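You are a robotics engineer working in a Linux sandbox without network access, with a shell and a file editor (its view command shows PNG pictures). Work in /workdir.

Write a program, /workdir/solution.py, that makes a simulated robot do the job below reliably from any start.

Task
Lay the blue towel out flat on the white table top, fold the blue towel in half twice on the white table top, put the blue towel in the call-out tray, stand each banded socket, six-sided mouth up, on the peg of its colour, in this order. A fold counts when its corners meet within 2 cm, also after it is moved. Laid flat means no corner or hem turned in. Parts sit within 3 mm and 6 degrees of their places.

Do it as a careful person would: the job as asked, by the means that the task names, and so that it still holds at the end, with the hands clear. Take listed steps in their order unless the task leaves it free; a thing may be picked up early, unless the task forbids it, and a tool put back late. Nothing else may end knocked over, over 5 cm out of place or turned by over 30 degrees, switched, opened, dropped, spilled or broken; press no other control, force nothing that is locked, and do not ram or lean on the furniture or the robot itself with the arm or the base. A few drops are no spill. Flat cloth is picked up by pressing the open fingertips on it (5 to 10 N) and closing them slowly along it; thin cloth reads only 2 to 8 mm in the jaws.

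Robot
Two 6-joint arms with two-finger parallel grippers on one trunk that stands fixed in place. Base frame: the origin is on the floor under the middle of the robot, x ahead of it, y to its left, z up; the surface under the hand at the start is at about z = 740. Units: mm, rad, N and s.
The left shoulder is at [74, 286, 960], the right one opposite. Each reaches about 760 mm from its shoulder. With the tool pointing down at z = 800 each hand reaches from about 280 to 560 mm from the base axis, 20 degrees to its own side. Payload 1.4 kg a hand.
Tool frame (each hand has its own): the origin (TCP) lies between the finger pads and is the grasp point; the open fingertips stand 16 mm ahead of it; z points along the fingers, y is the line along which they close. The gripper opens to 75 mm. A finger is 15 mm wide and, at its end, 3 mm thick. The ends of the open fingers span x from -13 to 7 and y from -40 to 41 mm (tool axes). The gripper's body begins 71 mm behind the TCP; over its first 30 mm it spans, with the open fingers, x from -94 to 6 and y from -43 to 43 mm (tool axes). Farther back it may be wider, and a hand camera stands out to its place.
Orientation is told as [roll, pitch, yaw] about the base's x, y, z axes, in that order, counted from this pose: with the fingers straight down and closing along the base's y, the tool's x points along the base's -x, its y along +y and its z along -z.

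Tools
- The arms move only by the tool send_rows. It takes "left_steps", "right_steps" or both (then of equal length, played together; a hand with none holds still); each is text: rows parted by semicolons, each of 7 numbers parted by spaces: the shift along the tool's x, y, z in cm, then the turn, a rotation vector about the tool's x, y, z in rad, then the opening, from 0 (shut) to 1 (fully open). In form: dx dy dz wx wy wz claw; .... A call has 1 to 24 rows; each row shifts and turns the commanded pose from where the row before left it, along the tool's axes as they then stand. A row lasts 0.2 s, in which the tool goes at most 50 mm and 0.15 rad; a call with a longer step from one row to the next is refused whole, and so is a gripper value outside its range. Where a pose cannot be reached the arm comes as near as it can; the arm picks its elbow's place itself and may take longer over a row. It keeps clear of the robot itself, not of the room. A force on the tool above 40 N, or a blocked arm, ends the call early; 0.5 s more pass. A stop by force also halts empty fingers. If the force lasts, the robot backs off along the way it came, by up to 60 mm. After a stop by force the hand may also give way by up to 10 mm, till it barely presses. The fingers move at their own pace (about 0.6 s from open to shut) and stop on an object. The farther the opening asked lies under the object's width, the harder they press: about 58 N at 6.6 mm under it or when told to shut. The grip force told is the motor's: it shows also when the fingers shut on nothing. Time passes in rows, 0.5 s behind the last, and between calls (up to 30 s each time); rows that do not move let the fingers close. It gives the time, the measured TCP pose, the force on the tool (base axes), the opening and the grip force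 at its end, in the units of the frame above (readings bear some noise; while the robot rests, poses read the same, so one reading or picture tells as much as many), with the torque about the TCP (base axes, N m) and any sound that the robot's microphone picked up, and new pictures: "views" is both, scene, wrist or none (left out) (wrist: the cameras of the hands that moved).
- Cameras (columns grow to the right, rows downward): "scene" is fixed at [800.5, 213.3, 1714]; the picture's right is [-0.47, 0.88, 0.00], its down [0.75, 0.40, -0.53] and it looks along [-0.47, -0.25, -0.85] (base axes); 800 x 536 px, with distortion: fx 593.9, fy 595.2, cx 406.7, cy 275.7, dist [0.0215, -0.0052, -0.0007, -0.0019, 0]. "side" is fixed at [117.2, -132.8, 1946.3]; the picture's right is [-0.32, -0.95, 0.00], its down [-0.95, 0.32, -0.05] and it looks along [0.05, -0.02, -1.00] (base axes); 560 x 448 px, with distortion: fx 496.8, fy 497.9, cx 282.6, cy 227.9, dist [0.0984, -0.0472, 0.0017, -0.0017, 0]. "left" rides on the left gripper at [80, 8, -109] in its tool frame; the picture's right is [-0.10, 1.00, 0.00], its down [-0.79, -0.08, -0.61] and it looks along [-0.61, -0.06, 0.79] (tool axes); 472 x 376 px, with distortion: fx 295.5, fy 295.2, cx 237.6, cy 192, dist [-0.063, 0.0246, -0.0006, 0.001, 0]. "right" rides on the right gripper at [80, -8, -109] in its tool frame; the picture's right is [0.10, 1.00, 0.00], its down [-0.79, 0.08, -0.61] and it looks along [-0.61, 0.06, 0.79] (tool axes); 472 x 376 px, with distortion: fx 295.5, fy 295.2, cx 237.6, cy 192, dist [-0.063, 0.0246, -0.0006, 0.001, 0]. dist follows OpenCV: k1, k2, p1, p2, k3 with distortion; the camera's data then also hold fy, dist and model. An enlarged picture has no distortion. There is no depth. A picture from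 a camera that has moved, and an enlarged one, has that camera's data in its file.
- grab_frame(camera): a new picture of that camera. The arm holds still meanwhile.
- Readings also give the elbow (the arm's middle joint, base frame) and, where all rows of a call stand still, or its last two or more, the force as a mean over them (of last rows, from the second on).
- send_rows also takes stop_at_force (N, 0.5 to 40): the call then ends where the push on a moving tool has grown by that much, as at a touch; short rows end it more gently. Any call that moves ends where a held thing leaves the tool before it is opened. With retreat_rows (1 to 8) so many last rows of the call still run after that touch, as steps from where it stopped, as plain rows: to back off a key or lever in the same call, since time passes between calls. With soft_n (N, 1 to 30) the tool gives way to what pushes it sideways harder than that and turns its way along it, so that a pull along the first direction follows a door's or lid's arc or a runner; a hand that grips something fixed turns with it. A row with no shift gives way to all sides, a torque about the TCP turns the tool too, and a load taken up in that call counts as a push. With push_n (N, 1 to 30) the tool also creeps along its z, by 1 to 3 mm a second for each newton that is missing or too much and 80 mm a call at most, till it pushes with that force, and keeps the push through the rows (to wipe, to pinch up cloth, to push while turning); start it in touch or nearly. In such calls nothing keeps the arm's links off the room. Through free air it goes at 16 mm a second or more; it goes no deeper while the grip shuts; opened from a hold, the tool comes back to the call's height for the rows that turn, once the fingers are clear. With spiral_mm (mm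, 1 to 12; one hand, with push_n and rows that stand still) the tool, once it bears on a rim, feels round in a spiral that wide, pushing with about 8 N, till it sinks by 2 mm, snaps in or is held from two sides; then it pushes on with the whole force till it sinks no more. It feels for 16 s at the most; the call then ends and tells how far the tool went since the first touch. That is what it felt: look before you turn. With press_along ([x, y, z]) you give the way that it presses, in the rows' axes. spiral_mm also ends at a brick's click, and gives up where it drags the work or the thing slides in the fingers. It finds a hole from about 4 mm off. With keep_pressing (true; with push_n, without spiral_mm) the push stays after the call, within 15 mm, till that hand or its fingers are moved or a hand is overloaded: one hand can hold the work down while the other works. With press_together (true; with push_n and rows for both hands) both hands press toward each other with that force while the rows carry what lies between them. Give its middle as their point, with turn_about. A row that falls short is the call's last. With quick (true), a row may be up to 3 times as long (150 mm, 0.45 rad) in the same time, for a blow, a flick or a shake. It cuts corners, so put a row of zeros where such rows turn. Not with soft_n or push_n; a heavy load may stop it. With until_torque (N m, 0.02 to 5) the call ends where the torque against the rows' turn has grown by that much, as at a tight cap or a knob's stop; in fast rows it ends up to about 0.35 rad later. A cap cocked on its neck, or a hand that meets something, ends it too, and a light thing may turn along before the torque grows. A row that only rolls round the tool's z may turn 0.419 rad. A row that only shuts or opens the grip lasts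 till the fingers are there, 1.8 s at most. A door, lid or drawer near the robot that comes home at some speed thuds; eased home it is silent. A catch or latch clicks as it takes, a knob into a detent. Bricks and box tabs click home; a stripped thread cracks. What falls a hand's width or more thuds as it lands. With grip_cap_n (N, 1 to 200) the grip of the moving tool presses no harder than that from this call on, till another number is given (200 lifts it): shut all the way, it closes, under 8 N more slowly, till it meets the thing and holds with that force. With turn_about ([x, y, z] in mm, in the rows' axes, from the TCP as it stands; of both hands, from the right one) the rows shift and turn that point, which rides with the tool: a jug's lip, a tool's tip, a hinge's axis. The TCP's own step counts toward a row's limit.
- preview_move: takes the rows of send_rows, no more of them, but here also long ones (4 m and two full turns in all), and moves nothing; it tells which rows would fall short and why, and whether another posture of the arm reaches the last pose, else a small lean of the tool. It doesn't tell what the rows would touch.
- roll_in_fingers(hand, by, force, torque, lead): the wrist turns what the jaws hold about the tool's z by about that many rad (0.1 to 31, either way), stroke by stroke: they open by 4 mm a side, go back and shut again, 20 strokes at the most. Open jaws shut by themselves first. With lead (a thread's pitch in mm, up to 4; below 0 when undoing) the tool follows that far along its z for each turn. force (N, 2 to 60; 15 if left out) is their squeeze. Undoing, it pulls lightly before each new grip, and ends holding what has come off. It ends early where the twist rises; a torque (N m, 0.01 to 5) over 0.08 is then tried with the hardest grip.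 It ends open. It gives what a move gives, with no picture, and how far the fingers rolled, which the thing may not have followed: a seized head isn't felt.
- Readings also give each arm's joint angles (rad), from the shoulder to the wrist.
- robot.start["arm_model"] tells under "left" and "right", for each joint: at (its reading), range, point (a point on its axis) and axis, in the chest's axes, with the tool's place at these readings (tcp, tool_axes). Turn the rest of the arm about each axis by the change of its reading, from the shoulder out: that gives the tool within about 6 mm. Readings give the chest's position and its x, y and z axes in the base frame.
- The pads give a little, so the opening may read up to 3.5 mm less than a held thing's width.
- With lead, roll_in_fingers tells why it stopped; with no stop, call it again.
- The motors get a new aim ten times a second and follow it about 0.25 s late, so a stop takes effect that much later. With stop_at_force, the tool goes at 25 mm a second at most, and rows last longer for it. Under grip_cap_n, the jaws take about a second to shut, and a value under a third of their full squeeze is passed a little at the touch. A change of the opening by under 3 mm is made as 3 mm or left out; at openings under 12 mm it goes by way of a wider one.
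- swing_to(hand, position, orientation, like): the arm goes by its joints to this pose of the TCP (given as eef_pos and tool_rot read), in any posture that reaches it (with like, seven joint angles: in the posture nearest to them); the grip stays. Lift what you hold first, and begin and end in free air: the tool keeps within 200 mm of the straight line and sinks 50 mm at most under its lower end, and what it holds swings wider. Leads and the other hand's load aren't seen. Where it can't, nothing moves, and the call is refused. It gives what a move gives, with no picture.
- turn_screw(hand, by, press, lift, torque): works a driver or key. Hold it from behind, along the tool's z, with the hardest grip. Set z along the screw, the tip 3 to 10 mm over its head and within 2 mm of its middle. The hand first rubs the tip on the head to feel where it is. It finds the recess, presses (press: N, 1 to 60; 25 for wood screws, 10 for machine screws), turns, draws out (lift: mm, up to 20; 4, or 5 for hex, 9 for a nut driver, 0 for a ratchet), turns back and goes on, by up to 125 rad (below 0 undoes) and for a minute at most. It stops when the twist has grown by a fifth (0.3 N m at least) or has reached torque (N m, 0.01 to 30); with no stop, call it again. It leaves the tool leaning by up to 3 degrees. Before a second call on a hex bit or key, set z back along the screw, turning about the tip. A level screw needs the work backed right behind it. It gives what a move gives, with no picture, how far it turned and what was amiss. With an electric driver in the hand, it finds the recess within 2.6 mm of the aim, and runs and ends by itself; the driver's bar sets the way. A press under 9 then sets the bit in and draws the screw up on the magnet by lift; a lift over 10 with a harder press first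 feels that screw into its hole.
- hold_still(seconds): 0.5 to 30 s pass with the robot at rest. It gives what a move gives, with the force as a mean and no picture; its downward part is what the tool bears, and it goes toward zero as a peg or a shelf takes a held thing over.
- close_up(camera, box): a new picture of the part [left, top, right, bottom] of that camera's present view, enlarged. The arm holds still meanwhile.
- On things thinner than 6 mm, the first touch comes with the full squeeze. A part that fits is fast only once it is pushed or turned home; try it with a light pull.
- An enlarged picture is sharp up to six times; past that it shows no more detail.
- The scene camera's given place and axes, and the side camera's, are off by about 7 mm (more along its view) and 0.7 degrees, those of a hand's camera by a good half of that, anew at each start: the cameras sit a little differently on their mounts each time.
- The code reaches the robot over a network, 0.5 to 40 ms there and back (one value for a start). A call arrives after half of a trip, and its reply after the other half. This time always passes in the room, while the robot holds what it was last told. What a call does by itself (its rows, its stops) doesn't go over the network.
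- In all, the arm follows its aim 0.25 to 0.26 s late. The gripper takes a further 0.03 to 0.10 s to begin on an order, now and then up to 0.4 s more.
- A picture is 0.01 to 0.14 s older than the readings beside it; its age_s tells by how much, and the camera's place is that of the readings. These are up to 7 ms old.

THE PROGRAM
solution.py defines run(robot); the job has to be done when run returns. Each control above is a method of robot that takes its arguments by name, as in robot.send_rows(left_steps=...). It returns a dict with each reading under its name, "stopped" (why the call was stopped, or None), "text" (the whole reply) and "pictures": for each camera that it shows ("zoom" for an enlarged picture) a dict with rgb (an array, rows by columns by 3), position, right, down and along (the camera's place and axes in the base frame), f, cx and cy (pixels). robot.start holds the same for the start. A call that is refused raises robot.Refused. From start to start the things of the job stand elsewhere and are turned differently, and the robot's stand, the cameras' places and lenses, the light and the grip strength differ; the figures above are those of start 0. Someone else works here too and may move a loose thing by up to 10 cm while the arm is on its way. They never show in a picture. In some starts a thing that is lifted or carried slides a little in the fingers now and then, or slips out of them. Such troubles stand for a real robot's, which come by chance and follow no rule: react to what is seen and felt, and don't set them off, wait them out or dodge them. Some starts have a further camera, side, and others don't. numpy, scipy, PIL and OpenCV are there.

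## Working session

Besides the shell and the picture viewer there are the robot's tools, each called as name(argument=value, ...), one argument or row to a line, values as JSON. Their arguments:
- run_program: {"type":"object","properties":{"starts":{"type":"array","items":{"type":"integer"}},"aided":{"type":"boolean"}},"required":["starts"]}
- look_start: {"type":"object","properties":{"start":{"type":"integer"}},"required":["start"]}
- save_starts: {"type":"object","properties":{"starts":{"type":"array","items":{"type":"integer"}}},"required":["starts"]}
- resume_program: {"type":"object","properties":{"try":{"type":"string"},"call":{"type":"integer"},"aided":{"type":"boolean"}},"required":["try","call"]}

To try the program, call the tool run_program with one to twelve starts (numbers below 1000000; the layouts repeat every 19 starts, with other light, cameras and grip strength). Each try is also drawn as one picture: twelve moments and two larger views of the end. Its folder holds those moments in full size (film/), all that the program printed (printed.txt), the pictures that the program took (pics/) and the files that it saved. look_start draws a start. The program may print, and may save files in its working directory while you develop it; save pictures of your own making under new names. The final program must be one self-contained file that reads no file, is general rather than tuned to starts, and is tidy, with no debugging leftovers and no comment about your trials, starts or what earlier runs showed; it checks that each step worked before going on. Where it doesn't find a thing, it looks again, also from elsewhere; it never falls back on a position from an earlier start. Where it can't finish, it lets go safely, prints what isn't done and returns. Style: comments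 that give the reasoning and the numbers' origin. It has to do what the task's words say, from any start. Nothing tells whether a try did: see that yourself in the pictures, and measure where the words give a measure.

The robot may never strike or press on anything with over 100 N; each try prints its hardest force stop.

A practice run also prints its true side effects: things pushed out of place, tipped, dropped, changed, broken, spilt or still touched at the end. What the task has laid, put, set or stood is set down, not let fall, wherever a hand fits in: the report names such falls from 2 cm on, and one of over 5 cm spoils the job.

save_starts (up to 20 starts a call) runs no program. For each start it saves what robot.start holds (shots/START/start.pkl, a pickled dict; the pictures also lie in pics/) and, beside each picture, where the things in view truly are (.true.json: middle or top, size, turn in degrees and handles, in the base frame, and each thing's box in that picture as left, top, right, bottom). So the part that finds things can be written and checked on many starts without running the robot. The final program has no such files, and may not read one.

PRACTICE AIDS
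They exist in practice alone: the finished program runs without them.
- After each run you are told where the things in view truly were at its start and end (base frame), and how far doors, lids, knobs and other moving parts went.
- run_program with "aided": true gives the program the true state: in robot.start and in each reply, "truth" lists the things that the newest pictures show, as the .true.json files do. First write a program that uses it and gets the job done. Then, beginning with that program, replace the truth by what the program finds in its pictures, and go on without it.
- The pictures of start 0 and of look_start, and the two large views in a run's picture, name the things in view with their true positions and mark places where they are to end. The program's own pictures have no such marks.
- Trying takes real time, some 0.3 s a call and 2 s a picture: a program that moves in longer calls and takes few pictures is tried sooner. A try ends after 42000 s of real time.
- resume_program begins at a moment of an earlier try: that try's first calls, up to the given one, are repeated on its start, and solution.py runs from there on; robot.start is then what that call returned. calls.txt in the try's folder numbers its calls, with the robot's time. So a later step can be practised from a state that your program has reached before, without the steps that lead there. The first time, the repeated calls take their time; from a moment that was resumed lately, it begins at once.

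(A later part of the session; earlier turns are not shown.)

```bash
cd /workdir; wc -l src/*.py dev/debug.py dev/p32.py; cat build.sh; cat dev/debug.py; cat dev/p32.py
```

```text
   153 src/10_geometry.py
    80 src/20_view.py
   283 src/30_rig.py
   268 src/40_rail.py
    78 src/45_table.py
   184 src/50_outline.py
   221 src/60_towel.py
   300 src/62_lay.py
   289 src/64_fold.py
   203 src/70_sight.py
   304 src/72_sockets.py
   226 src/74_handle.py
   103 src/80_job.py
   125 dev/debug.py
    16 dev/p32.py
  2833 total
#!/bin/bash
# build.sh            -> final program;  build.sh dev/x.py -> with debug hooks and that run()
cd /workdir
if [ -z "$1" ]; then cat src/[0-9]*.py > solution.py; else cat src/[0-9]*.py dev/debug.py "$@" > solution.py; fi
python3 -c "import ast;ast.parse(open('solution.py').read())"
cat src/[0-9]*.py > dev/core.py
python3 - <<'PY'
import ast, collections, glob
t = ast.parse(''.join(open(f).read() for f in sorted(glob.glob('/workdir/src/[0-9]*.py')))); c = collections.Counter()
for n in t.body:
    if isinstance(n, ast.Assign): c.update(x.id for x in ast.walk(n.targets[0]) if isinstance(x, ast.Name))
    elif isinstance(n, (ast.FunctionDef, ast.ClassDef)): c[n.name] += 1
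if max(c.values()) > 1: print('DUPLICATE NAMES', [k for k, v in c.items() if v > 1])
PY


# ---- dev only ----
import time, pickle
np.set_printoptions(suppress=True, linewidth=200)
def fmt(a, n=0):
    a = np.round(np.asarray(a, float), n)
    return str((a.astype(int) if n == 0 else a).tolist()).replace(' ', '')
import builtins
_log = open('log.txt', 'w') if __name__ != 'offline' else None
def print(*a, loud=False, **k):
    builtins.print(*a, file=_log, flush=True, **k)
    if loud: builtins.print(*a, **k)
log = print
class Dbg:
    cal = None
    truth = {}; n = 0; verbose = True; views = []; t0 = time.time(); rig = None
_call = Rig.call
def _dcall(self, control, **a):
    t = time.time(); r = _call(self, control, **a); Dbg.n += 1; Dbg.rig = self
    for th in r.get('truth') or []:
        Dbg.truth[th['name'] + ('_bay' if th['name'] == 'call-out tray' and 'top' in th else '')] = th
    if control == 'send_rows' and (Dbg.verbose or r['stopped']):
        hs = [h for h in HANDS if h + '_steps' in a]
        print('  #%d t%.0f' % (Dbg.n, r['clock']), 'r%d' % (a[hs[0] + '_steps'].count(';') + 1), ' | '.join('%s %s F%s o%.1f g%.0f' % (h[0], fmt(self.tip(h)), fmt(r[h + '_force']), r[h + '_opening'], r[h + '_gripper_force']) for h in hs), (r['stopped'] or '')[:110])
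    return r
Rig.call = _dcall
def _keep(f):
    def g(self, name, *a):
        v = f(self, name, *a)
        Dbg.views.append(dict(n=Dbg.n, name=name, p=v.p, R=v.R, pic={k: x for k, x in v.picture.items() if k != 'rgb'}, poses={h: self.pose(h) for h in HANDS}, truth=dict(Dbg.truth), corners=true_corners(False) if Dbg.cal and Dbg.cal.rail and 'call-out tray_bay' in Dbg.truth else None, opening={h: self.opening(h) for h in HANDS}))
        v.n = Dbg.n; cv2.imwrite('v%03d_%s.png' % (Dbg.n, name), v.rgb[..., ::-1])
        pickle.dump(Dbg.views, open('views.pkl', 'wb'))
        return v
    return g
Rig.look = _keep(Rig.look); Rig.look_at = _keep(Rig.look_at)
def true_corners(show=True):
    t = Dbg.truth.get('blue towel')
    if t is None: return None
    c = mine(t['own_corners'])
    if show: print('     towel', fmt(c), t['lies_open'], 'top', t['top_z'], 'apart', fmt(sorted(np.linalg.norm(c[i] - c[j]) for i in range(4) for j in range(i)), 0)[1:-1].split(',')[1::4])
    return c
def mine(p):
    T = Dbg.truth['call-out tray_bay']; Q = rot([0, 0, np.radians(T['yaw'] + 90)])
    return Dbg.cal.rail.place((np.asarray(p, float) - T['top']) @ Q + BAY_CENTRE)
_ci = Calibration.__init__
def _dci(self, rig):
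    _ci(self, rig); Dbg.cal = self
    for th in rig.robot.start.get('truth') or []:
        Dbg.truth[th['name'] + ('_bay' if th['name'] == 'call-out tray' and 'top' in th else '')] = th
Calibration.__init__ = _dci
def save_state(rig, cal, **more):
    pickle.dump(dict(arms={h: (a.error, a.mount) for h, a in rig.arms.items()}, fixed={n: (v.picture, v.p, v.R) for n, v in rig.fixed.items()},
        lenses={n: v.picture for n, v in rig.lenses.items()}, rail=(*cal.rail.origin[:2], cal.rail.yaw), truth=Dbg.truth, **more), open('state.pkl', 'wb'))
def load_state(robot, path, n=0):
    s = pickle.load(open(path, 'rb'))
    rig = Rig.__new__(Rig); rig.robot = robot; rig.reply = robot.start; rig.arms = {}; rig.at_rest = False
    for h in HANDS:
        a = Arm.__new__(Arm); a.hand = h; a.error, a.mount = s['arms'][h]; rig.arms[h] = a
    rig.fixed = {n: View(*v) for n, v in s['fixed'].items()}; rig.lenses = {n: View(p) for n, p in s['lenses'].items()}
    if 'left_opening' in robot.start:
        rig.jaws = {h: 0.0 if robot.start[h + '_gripper_force'] > 3 else min(75.0, robot.start[h + '_opening']) for h in HANDS}
    Dbg.truth.update(s.get('truth', {})); cal = Calibration(rig); cal.rail = Rail(*s['rail']); Dbg.n = n; Dbg.rig = rig
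    pickle.dump(s, open('state.pkl', 'wb'))
    return rig, cal, s
def restore(robot):
    """Claims the first queued experiment whose moment matches the clock."""
    import glob, os
    for f in sorted(glob.glob('/workdir/tmp/queue/*.pkl')):
        q = pickle.load(open(f, 'rb'))
        t = float(open('/workdir/runs/%s/calls.txt' % q['run']).read().split('\n')[q['call'] - 1].split()[1])
        if abs(t - robot.start['clock']) < 0.11:
            try: os.rename(f, f + '.done')
            except OSError: continue
            break
    else: raise SystemExit('nothing queued')
    rig, cal, s = load_state(robot, '/workdir/runs/%s/state.pkl' % q['run'], q['call'])
    shop = Shop.__new__(Shop); shop.rig, shop.rail = rig, cal.rail; rig.ground = shop.ground
    shop.edge = TableEdge.__new__(TableEdge); vars(shop.edge).update(s['edge'])
    shop.lane = Lane.__new__(Lane); vars(shop.lane).update(s['lane']); shop.sockets = {COLOURS.index(k) if isinstance(k, str) else k: p for k, p in s['sockets'].items()}; shop.bay_filling = 0.0
    print('EXP', q, loud=True); Q.update(q)
    return rig, shop, q
def true_sockets(): return {COLOURS.index(k.split()[0]): mine(t['centre']) for k, t in Dbg.truth.items() if 'socket' in k}
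def check_sockets(s):
    if not Dbg.truth: return
    T = true_sockets()
    print('   err', ' '.join('%s %s t%d' % (COLOURS[k][:3], fmt(s.places[k] - T[k]) if k in s.places else 'MISSING', Dbg.truth[COLOURS[k] + ' banded socket']['tilt']) for k in T if k not in s.places or np.linalg.norm(s.places[k] - T[k]) > 5 or Dbg.truth[COLOURS[k] + ' banded socket']['tilt'] > 5))
def check_one(k, centre):
    if Dbg.truth: print('   true', fmt(true_sockets()[k] - centre, 1), 't%d' % Dbg.truth[COLOURS[k] + ' banded socket']['tilt'], '#%d' % Dbg.n)
def check_held(k, move):
    if Dbg.truth: print('   would end off by', fmt(true_sockets()[k] + move - Dbg.cal.rail.place(PEGS[k]) - 15 * UP, 1))
_sv = Cloth.survey
def _dsv(self, **k):
    o = _sv(self, **k); print('survey at', Dbg.n, len(o)); true_corners(); return o
Cloth.survey = _dsv
Q = {}
def snap(t, what, bed=None):
    rig = t.rig; c = np.mean([rig.tip(h) for h in HANDS if t.holds(h)] or [t.middle], 0)
    rig.look_at('scene', [at_height(c, z) + (x, y, 0) for x in (-150, 150) for y in (-200, 200) for z in (740, 880)])
    Dbg.bed = bed = bed or getattr(Dbg, 'bed', None); c = true_corners(False)
    if bed is None or c is None: print('SNAP', what, Dbg.n, end=''); return true_corners()
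    A = np.array([bed.along, bed.out, UP]); f = lambda p: fmt((p - bed.corner) @ A.T)
    print('SNAP', what, Dbg.n, f(c), ' '.join('%s%s o%.1f' % (h[0], f(rig.tip(h)), rig.opening(h)) for h in HANDS if dist(rig.tip(h), rig.parked(h)[0]) > 40), 'gap %.0f' % rig.arm_gap({}), loud=Q.get('loud', False))
def guarded(f):
    import traceback
    def g(robot):
        try: f(robot)
        except Exception: traceback.print_exc(file=_log); print('CRASH', ' '.join(traceback.format_exc().split('\n')[-5:])[-300:], loud=True)
    return g
def metrics(what, t):
    c = true_corners(False)
    if c is None: return print('RES %-6s' % what, 't%.0f #%d' % (t.rig.reply['clock'], Dbg.n), loud=True)
    D = np.linalg.norm(c[:, None] - c, axis=-1)
    print('RES %-6s' % what, 't%.0f #%d' % (t.rig.reply['clock'], Dbg.n), 'open', Dbg.truth['blue towel']['lies_open'], 'd01 %.0f d23 %.0f d03 %.0f d12 %.0f d02 %.0f d13 %.0f' % (D[0, 1], D[2, 3], D[0, 3], D[1, 2], D[0, 2], D[1, 3]), loud=True)
    return D
def fold_data(t, state):
    metrics('state%d' % state, t); rig = t.rig
    if state >= 2 and Dbg.truth:
        for name in rig.fixed: rig.look_at(name, [t.middle + (x, y, 0) for x in (-150, 150) for y in (-150, 150)])
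        c = true_corners(False)
        if np.ptp(c, axis=0).max() < 60:
            c = c.mean(0); hand = min(HANDS, key=lambda h: dist(c, SHOULDER[h])); yaw = heading(c - SHOULDER[hand])
            rig.move({hand: rig.way_to(hand, *rig.within_reach(hand, c + 90 * UP + 20 * toward(yaw), aim(yaw, 0.3)))}, speed=240, rest=1)
            rig.look_at(hand, c + 60 * BOX); rig.park()
        print('fold data till', Dbg.n)
_run = run
_T = Towel.__init__
def _dT(self, shop):
    save_state(shop.rig, Dbg.cal, edge=vars(shop.edge), lane=vars(shop.lane), sockets=shop.sockets); print('towel begins at', Dbg.n, 't%.0f' % shop.rig.reply['clock'], 'lane', fmt(shop.lane.origin), fmt(shop.lane.out, 2), shop.lane.depth, loud=True)
    Dbg.verbose = True; Dbg.shop = shop; _T(self, shop)
Towel.__init__ = _dT
_L = Laying.lay_out
def _dL(self, anew):
    o = _L(self, anew); metrics('flat', self); return o
Laying.lay_out = _dL
@guarded
def run(robot):
    global TIME_LIMIT
    TIME_LIMIT = 1350
    _run(robot); Dbg.rig.look('scene')
    print('RES end t%.0f' % Dbg.rig.reply['clock'], 'cpu %.0f' % time.process_time(), 'wall %.0f' % (time.time() - Dbg.t0), loud=True)
```

```bash
cd /workdir; cat src/64_fold.py
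```

```text
# ----------------------------------------------------------------------------------------------
# Planning the folds and the way into the tray
# ----------------------------------------------------------------------------------------------

PACKET_LONG, PACKET_WIDE = TOWEL_LONG / 2, TOWEL_SHORT / 2
END_INSET = 22.0  # from the short hems to the pinches of the first fold
HALF_DROP = (TOWEL_SHORT - PINCH_OPENING) / 2  # how far the halves hang under these pinches
CREASE_GRIP, CREASE_OPENING = (25.0, 7.5), 45.0  # for the second fold: from the short hem and from the first crease
# The second fold's half circle: degrees, height, tilt, and what is added to the radius. It starts slack, so that the
# cloth buckles and is not dragged. It ends high, as the whole weight of the upper half would draw the lower one along.
PAGE_TURN = ((20, 60, 0.0, -8), (35, 60, 0.2, -8), (50, 50, 0.4, -8), *((angle, 45, 0.4, 0) for angle in range(65, 141, 15)),
             (155, 55, 0.4, 0), (168, 55, 0.4, 2), (172, 35, 0.4, 2), (175, 15, 0.4, 3))
SPINE_OPENING, SPINE_DEEP = 55.0, 35.0
SPINE_ASIDE = 35.0  # from the spine's middle toward the open side, so that the pull runs to the corners
TRAILER = 110.0  # from the grip on the spine to the middle of what drags on the table
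SCOOP_LEANS = (0.0, 0.1, -0.1, 0.2, -0.2, 0.3, -0.3, 0.4, -0.4, 0.5, 0.6)


def scoop_axes(yaw, lean, facing, layers, opening):
    """Tilted so that the outer fingertip runs on the table while the inner one bears on the layers."""
    return trailing(aim(yaw, lean), facing, layers / max(opening, 11.5))


class Bed:
    """Where the folded towel lies: from the first crease's left end, `along` that crease and `out` to the hems."""

    def __init__(self, corner, along, length=TOWEL_LONG):
        self.corner, self.along, self.out, self.length = at_height(corner, TABLE_Z), along, np.cross(UP, along), length

    def place(self, along, out, up=0.0):
        return self.corner + along * self.along + out * self.out + up * UP


class FoldPlans:
    """The hands' ways for a bed. Each plan comes with its strain: about the radians by which the arms'
    reach keeps the hands off their best poses, and infinity where there is no way."""

    def __init__(self, shop):
        self.shop, self.rig = shop, shop.rig

    def best_bed(self):
        """The bed on which all three steps strain least. Swinging the hanging towel round would shift its halves."""
        shop, choices = self.shop, []
        for out, side, turn in product(range(40, 130, 20), range(-160, 50, 20), (-0.15, 0, 0.15)):
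            bed = Bed(shop.lane.place(out, side), rot(turn * UP) @ shop.lane.side)
            corner = np.array([toward(angle) for angle in np.radians(np.arange(30, 151, 10))]) * np.hypot(PACKET_LONG + 10, PACKET_WIDE)
            swept = np.array([bed.place(along, out) for along in np.linspace(-10, TOWEL_LONG + 10, 9) for out in (-5, 60, 120, 190)]
                             + [bed.place(PACKET_LONG + along, out) for along, out, _ in corner])
            if shop.gap(swept).min() > 15 and shop.edge.depth(swept).min() > 10:
                choices.append((self.first_fold(bed)[0] + abs(turn) + abs(side) / 1000, bed))
        best = (np.inf, None)
        for strain, bed in sorted(choices, key=lambda choice: choice[0]):
            strain += self.page_turn(bed)[0] if strain < best[0] else 0
            strain += self.into_tray(Bed(bed.place(PACKET_LONG, 0), bed.along))[0] if strain < best[0] else 0
            best = min(best, (strain, bed), key=lambda choice: choice[0])
        if best[1] is None:
            raise GiveUp('there is no place on the table where the hands can fold the towel')
        log('bed', '%.2f' % best[0], fmt(best[1].corner), '%.0f' % np.degrees(heading(best[1].along)))
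        return best[1]

    def first_fold(self, bed, leans=(0.4, 0.2)):
        """Strain and poses that lower the hanging halves and draw them toward the robot, crease first.

        The fingers trail where the arm needs that for its reach.
        """
        paths, strain = {}, 0.0
        for hand, along, lean in zip(HANDS, (END_INSET, TOWEL_LONG - END_INSET), leans):
            paths[hand], R = [], aim(heading(bed.along), lean)
            for out, up in ((190, HALF_DROP + 37), (186, HALF_DROP + 12), (136, HALF_DROP - 16), (36, 24), (16, SET_DOWN + 2)):
                tip = bed.place(along, out, up)
                trail = next((t for t in np.arange(0, 0.9, 0.1) if self.rig.room(hand, tip, trailing(R, -bed.out, t)) > 0.05), None)
                if trail is None:
                    return np.inf, None
                paths[hand].append((tip, trailing(R, -bed.out, trail)))
                strain += trail / 6
        return strain, paths

    @staticmethod
    def half_circle(bed, lean):
        """Poses that lead the crease's left end round its middle to the right end. The fingers lean only at the start."""
        poses = []
        for angle, up, tilt, more in PAGE_TURN:
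            spoke = rot(-np.radians(angle) * UP) @ -bed.along
            tip = bed.place(bed.length / 2, 0, up) + (bed.length / 2 - CREASE_GRIP[0] + more) * spoke
            poses.append((tip, trailing(aim(heading(spoke), lean * max(1 - angle / 140, 0)), np.cross(spoke, UP), tilt)))
        return poses

    def page_turn(self, bed):
        """Strain, and the right hand's lean at the crease's left end."""
        for lean in SCOOP_LEANS:
            scoop = [(bed.place(*CREASE_GRIP, up), scoop_axes(heading(-bed.along), lean, -bed.out, 3, CREASE_OPENING)) for up in (0, 100)]
            if all(self.rig.room('right', *pose) > 0.08 for pose in scoop + self.half_circle(bed, lean)):
                return 2 * abs(lean), lean
        return np.inf, None

    def drag_way(self, packet):
        """The fingers' way with the spine, from the packet's left end over the tray's near rim into the bay.

        The packet follows like a trailer. Lists the fingers' place and the packet's heading.
        """
        forward, step = self.shop.into_bay(), 10.0
        wall = at_height(self.shop.rail.place(BAY_CENTRE) - BAY_HALF[1] * forward, TABLE_Z)
        tip, course = packet.place(SPINE_DEEP + 15, PACKET_WIDE / 2 + Q.get('aside', 0)), heading(-packet.along)
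        tail, way, last = tip + TRAILER * packet.along, [], PACKET_LONG - SPINE_DEEP + 42
        while (tip - wall) @ forward < last and len(way) < 150:
            ahead = wall + ((tip - wall) @ forward + 70) * forward
            course += np.clip(wrap(heading(ahead - tip) - course), -step / 80, step / 80)
            tip = tip + step * toward(course)
            tail = tip - TRAILER * unit(tip - tail)
            # The rim is 28 mm high, and the spine droops beside the fingers.
            up = np.interp((tip - wall) @ forward, [-110, -45, 20, 90, last - 20, last], [28, 48, 56, 52, 42, 26])
            way.append((tip + up * UP, heading(tip - tail)))
        return way[::-1][::4][::-1]

    def into_tray(self, packet):
        """Strain, hand, spot and yaw and lean for the scoop, and poses into the bay."""
        rig, shop, way, best = self.rig, self.shop, self.drag_way(packet), (np.inf, None, None, None)
        tails = np.array([tip - TRAILER * toward(course) for tip, course in way])
        crossing = np.abs(shop.rail.tray_gap(tails) - 60).argmin()
        strain = 2 * abs(wrap(way[crossing][1] - heading(shop.into_bay()))) + sum(dist(tails, place).min() < 115 for place in shop.sockets.values())
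        spot, facing = packet.place(SPINE_DEEP - SPINE_OPENING / 2, PACKET_WIDE / 2 + Q.get('aside', 0)), -packet.along
        for hand, turn in product(HANDS, (-np.pi / 2, np.pi / 2)):
            yaw = heading(facing) + turn
            for lean in SCOOP_LEANS:
                first, last = (scoop_axes(yaw, lean, facing, 4, opening) for opening in (SPINE_OPENING, 0))
                if min(rig.room(hand, spot, first), rig.room(hand, spot + 120 * UP, first), rig.room(hand, spot - 45 * facing, last)) > 0.06:
                    steps = [self.drawing(hand, tip, course, turn) for tip, course in way]
                    best = min(best, (strain + 2 * abs(lean) + max(off for off, _ in steps), hand, (spot, yaw, lean), [pose for _, pose in steps]),
                               key=lambda choice: choice[0])
                    break
        return best

    def drawing(self, hand, tip, course, turn):
        """Strain and pose of a hand that draws the packet. It leans outward and lags in its turn as its reach needs."""
        tipping = np.cross(unit(at_height(tip - SHOULDER[hand], 0)), UP)
        for lean, lag in sorted(product(np.arange(0, 1.25, 0.1), np.arange(-0.6, 0.61, 0.15)), key=lambda off: np.abs(off).sum()):
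            R = rot(tipping * lean) @ trailing(aim(course + turn + lag), toward(course), 0.3)
            if self.rig.room(hand, tip, R, 0) > 0.05:
                return lean + abs(lag), (tip, R)
        return np.inf, None


# ----------------------------------------------------------------------------------------------
# Folding the towel and putting it in the tray
# ----------------------------------------------------------------------------------------------

class Towel(Laying):
    def __init__(self, shop):
        super().__init__(shop)
        self.plans = FoldPlans(shop)
        self.along = shop.lane.side  # the way that the towel's long hems run

    def fold_into_tray(self):
        """Takes the towel from state to state. A step that has left it as it lay is tried again;
        if that does not help, or if a step has spoilt it, it is laid out anew."""
        steps = self.fold_lengthwise, self.fold_across, self.put_in_tray
        states = (self.is_flat,
                  lambda outline: self.is_folded(outline, TOWEL_LONG),
                  lambda outline: self.is_folded(outline, PACKET_LONG),
                  self.is_in_tray)
        outline, done, tries = self.lay_out(False), 0, 0
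        while done < len(steps):
            made = steps[done](outline)
            self.put_down()
            outline = self.survey()[0]
            log('STEP', done, made); fold_data(self, done + made)
            if made and states[done + 1](outline):
                done, tries = done + 1, 0
            elif tries < 2 and states[done](outline):
                tries += 1
            else:
                outline, done, tries = self.lay_out(True), 0, 0

    def fold_lengthwise(self, outline):
        """Both hands pinch the towel along its middle and lift it: the ridge becomes the crease,
        and the halves hang corner to corner. Then it is laid on the table again."""
        rig, bed = self.rig, self.plans.best_bed()
        box = outline.rectangle(self.lane.side)
        ends = np.array([box[0] + box[3], box[1] + box[2]]) / 2
        along = unit(ends[1] - ends[0])
        spots = ends + np.outer([END_INSET, -END_INSET], along)
        # A hand keeps one lean all the way, so as not to wring the crease.
        leans = [[lean for lean in np.arange(0, 0.81, 0.05) if all(rig.room(hand, spot + up * UP, aim(heading(along), lean)) > 0.06 for up in (0, 90))]
                 for hand, spot in zip(HANDS, spots)]
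        strain, leans = min(((self.plans.first_fold(bed, pair)[0] + sum(pair), pair) for pair in product(*leans)), default=(np.inf, None))
        log('fold1', strain, leans)
        grips = strain < np.inf and self.aim_at(outline, {hand: (spot, aim(heading(along), lean)) for hand, spot, lean in zip(HANDS, spots, leans)}, 100)
        if not (grips and self.close_on(grips)):
            return False
        if not self.carry({hand: [(at_height(rig.tip(hand), CLOTH_Z + HALF_DROP + 40), rig.axes(hand))] for hand in HANDS}, speed=100):
            return False
        spare = dist(*spots) - (TOWEL_LONG - 2 * END_INSET)
        paths = self.plans.first_fold(bed, leans)[1]
        paths['right'] = [(tip + spare * bed.along, R) for tip, R in paths['right']]
        if not self.carry(paths, speed=100):
            return False
        self.let_go(HANDS, -bed.out)
        self.middle, self.along = bed.place(TOWEL_LONG / 2, PACKET_WIDE / 2), bed.along
        return True

    def bed_of(self, outline):
        """Set by the far corners, so that a fold across the bed's middle brings these together."""
        box = outline.rectangle(self.along)
        along = unit(box[2] - box[3])
        return Bed(box[0], along, (box[2] + box[3] - 2 * box[0]) @ along)

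    def scoop(self, hand, spot, yaw, lean, facing, layers, opening, follow):
        """Takes all layers at a folded edge: the inner finger pins them while the outer one runs under them
        from the bare table. The hand follows the outer finger by the share `follow` of the jaws' stroke."""
        def motion(a, b):
            before, after = (scoop_axes(yaw, lean, facing, layers, gap) for gap in (a, b))
            return np.r_[follow * (b - a) * facing, rotvec(after @ before.T)]

        return self.close_on({hand: (spot, scoop_axes(yaw, lean, facing, layers, opening))}, opening, Q.get('force', 7.5), 2.0 * layers, motion=motion)

    def fold_across(self, outline):
        """The right hand scoops up the crease at the left end, and turns that half over like a page.

        The crease is stiff and leads the rest of the half round with it, so the layers stay as they lie.
        The hand's own camera first finds both of the crease's ends.
        """
        seen = self.bed_of(outline)
        lean, ends = self.plans.page_turn(seen)[1], []
        log('fold2', fmt(seen.corner), '%.0f' % np.degrees(heading(seen.along)), lean, '%.0f' % seen.length)
        if lean is None:
            return False
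        for along, R in ((seen.length - CREASE_GRIP[0], trailing(aim(heading(seen.along)), -seen.out, 0.2)),
                         (CREASE_GRIP[0], scoop_axes(heading(-seen.along), lean, -seen.out, 3, CREASE_OPENING))):
            exact = self.aim_at(outline, {'right': (seen.place(along, CREASE_GRIP[1]), R)}, 120)
            if exact is None:
                return False
            ends.append(exact['right'][0])
        along = unit(ends[0] - ends[1])
        bed = Bed(Bed(ends[1], along).place(*np.negative(CREASE_GRIP)), along, dist(*ends) + 2 * CREASE_GRIP[0])
        if not self.scoop('right', ends[1], heading(-along), lean, -bed.out, 3, CREASE_OPENING, 0.5):
            return False
        snap(self, 'scooped', seen)
        poses = self.plans.half_circle(bed, lean)
        if not (self.carry({'right': poses[:-2]}, speed=80) and self.carry({'right': poses[-2:]}, speed=SLOW)):
            return False
        snap(self, 'turned')
        self.let_go(['right'], -bed.out, 34.0)
        self.middle, self.along = bed.place(1.5 * PACKET_LONG, PACKET_WIDE / 2), bed.along
        return True

    def put_in_tray(self, outline):
        """Scoops up the packet's spine and draws it over the rim. The rest stays flat, so the layers keep their places.

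        The hand follows by more than half of the jaws' stroke, as a taut top layer would be drawn off the others.
        """
        rig = self.rig
        self.shop.follow_tray()
        packet, forward = self.bed_of(outline), self.shop.into_bay()
        strain, hand, grip, poses = self.plans.into_tray(packet)
        log('into tray', hand, '%.2f' % strain, grip and grip[2])
        if hand is None:
            return False
        spot, yaw, lean = grip
        exact = self.aim_at(outline, {hand: (spot, scoop_axes(yaw, lean, -packet.along, 4, SPINE_OPENING))}, 120)
        if not (exact and self.scoop(hand, exact[hand][0], yaw, lean, -packet.along, 4, SPINE_OPENING, Q.get('follow', 0.55))):
            return False
        snap(self, 'scooped')
        if not self.carry({hand: poses}, speed=80):
            return False
        snap(self, 'dragged')
        R = rig.axes(hand)
        ahead = 25 * R[:, 1] * np.sign(R[:, 1] @ forward)
        rig.jaws[hand] = 50.0  # the outer finger makes way for the spine to unroll, and must not sink in doing so
        rig.shift(hand, at_height(ahead, abs(ahead[2])), speed=SLOW, rest=2)
        rig.shift(hand, 20 * UP - 50 * R[:, 2], speed=SLOW)
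        self.middle, self.along = poses[-1][0] - 70 * forward, -forward
        return True

    def is_folded(self, outline, length):
        """Layers that do not meet make the outline larger than the packet should be, or leave its corners blunt."""
        box = outline.rectangle(self.along)
        over = dist(box, np.roll(box, -1, 0)) - np.tile([length, TOWEL_SHORT / 2], 2)
        blunt = dist(box[:, None], outline.rim).min(1)
        log('folded? over', fmt(over), 'blunt', fmt(blunt), 'area %.3f' % (outline.area / length / TOWEL_SHORT * 2))
        return np.abs(over).max() < 17 and blunt.max() < 18 and outline.area < 1.12 * length * TOWEL_SHORT / 2

    def is_in_tray(self, outline):
        self.shop.follow_tray()
        rail = self.shop.rail
        beyond = (np.abs(rail.local(outline.rim) - BAY_CENTRE)[:, :2] - BAY_HALF).max()
        log('beyond the bay %.0f' % beyond)
        return self.is_folded(outline, PACKET_LONG) and beyond < 8
```

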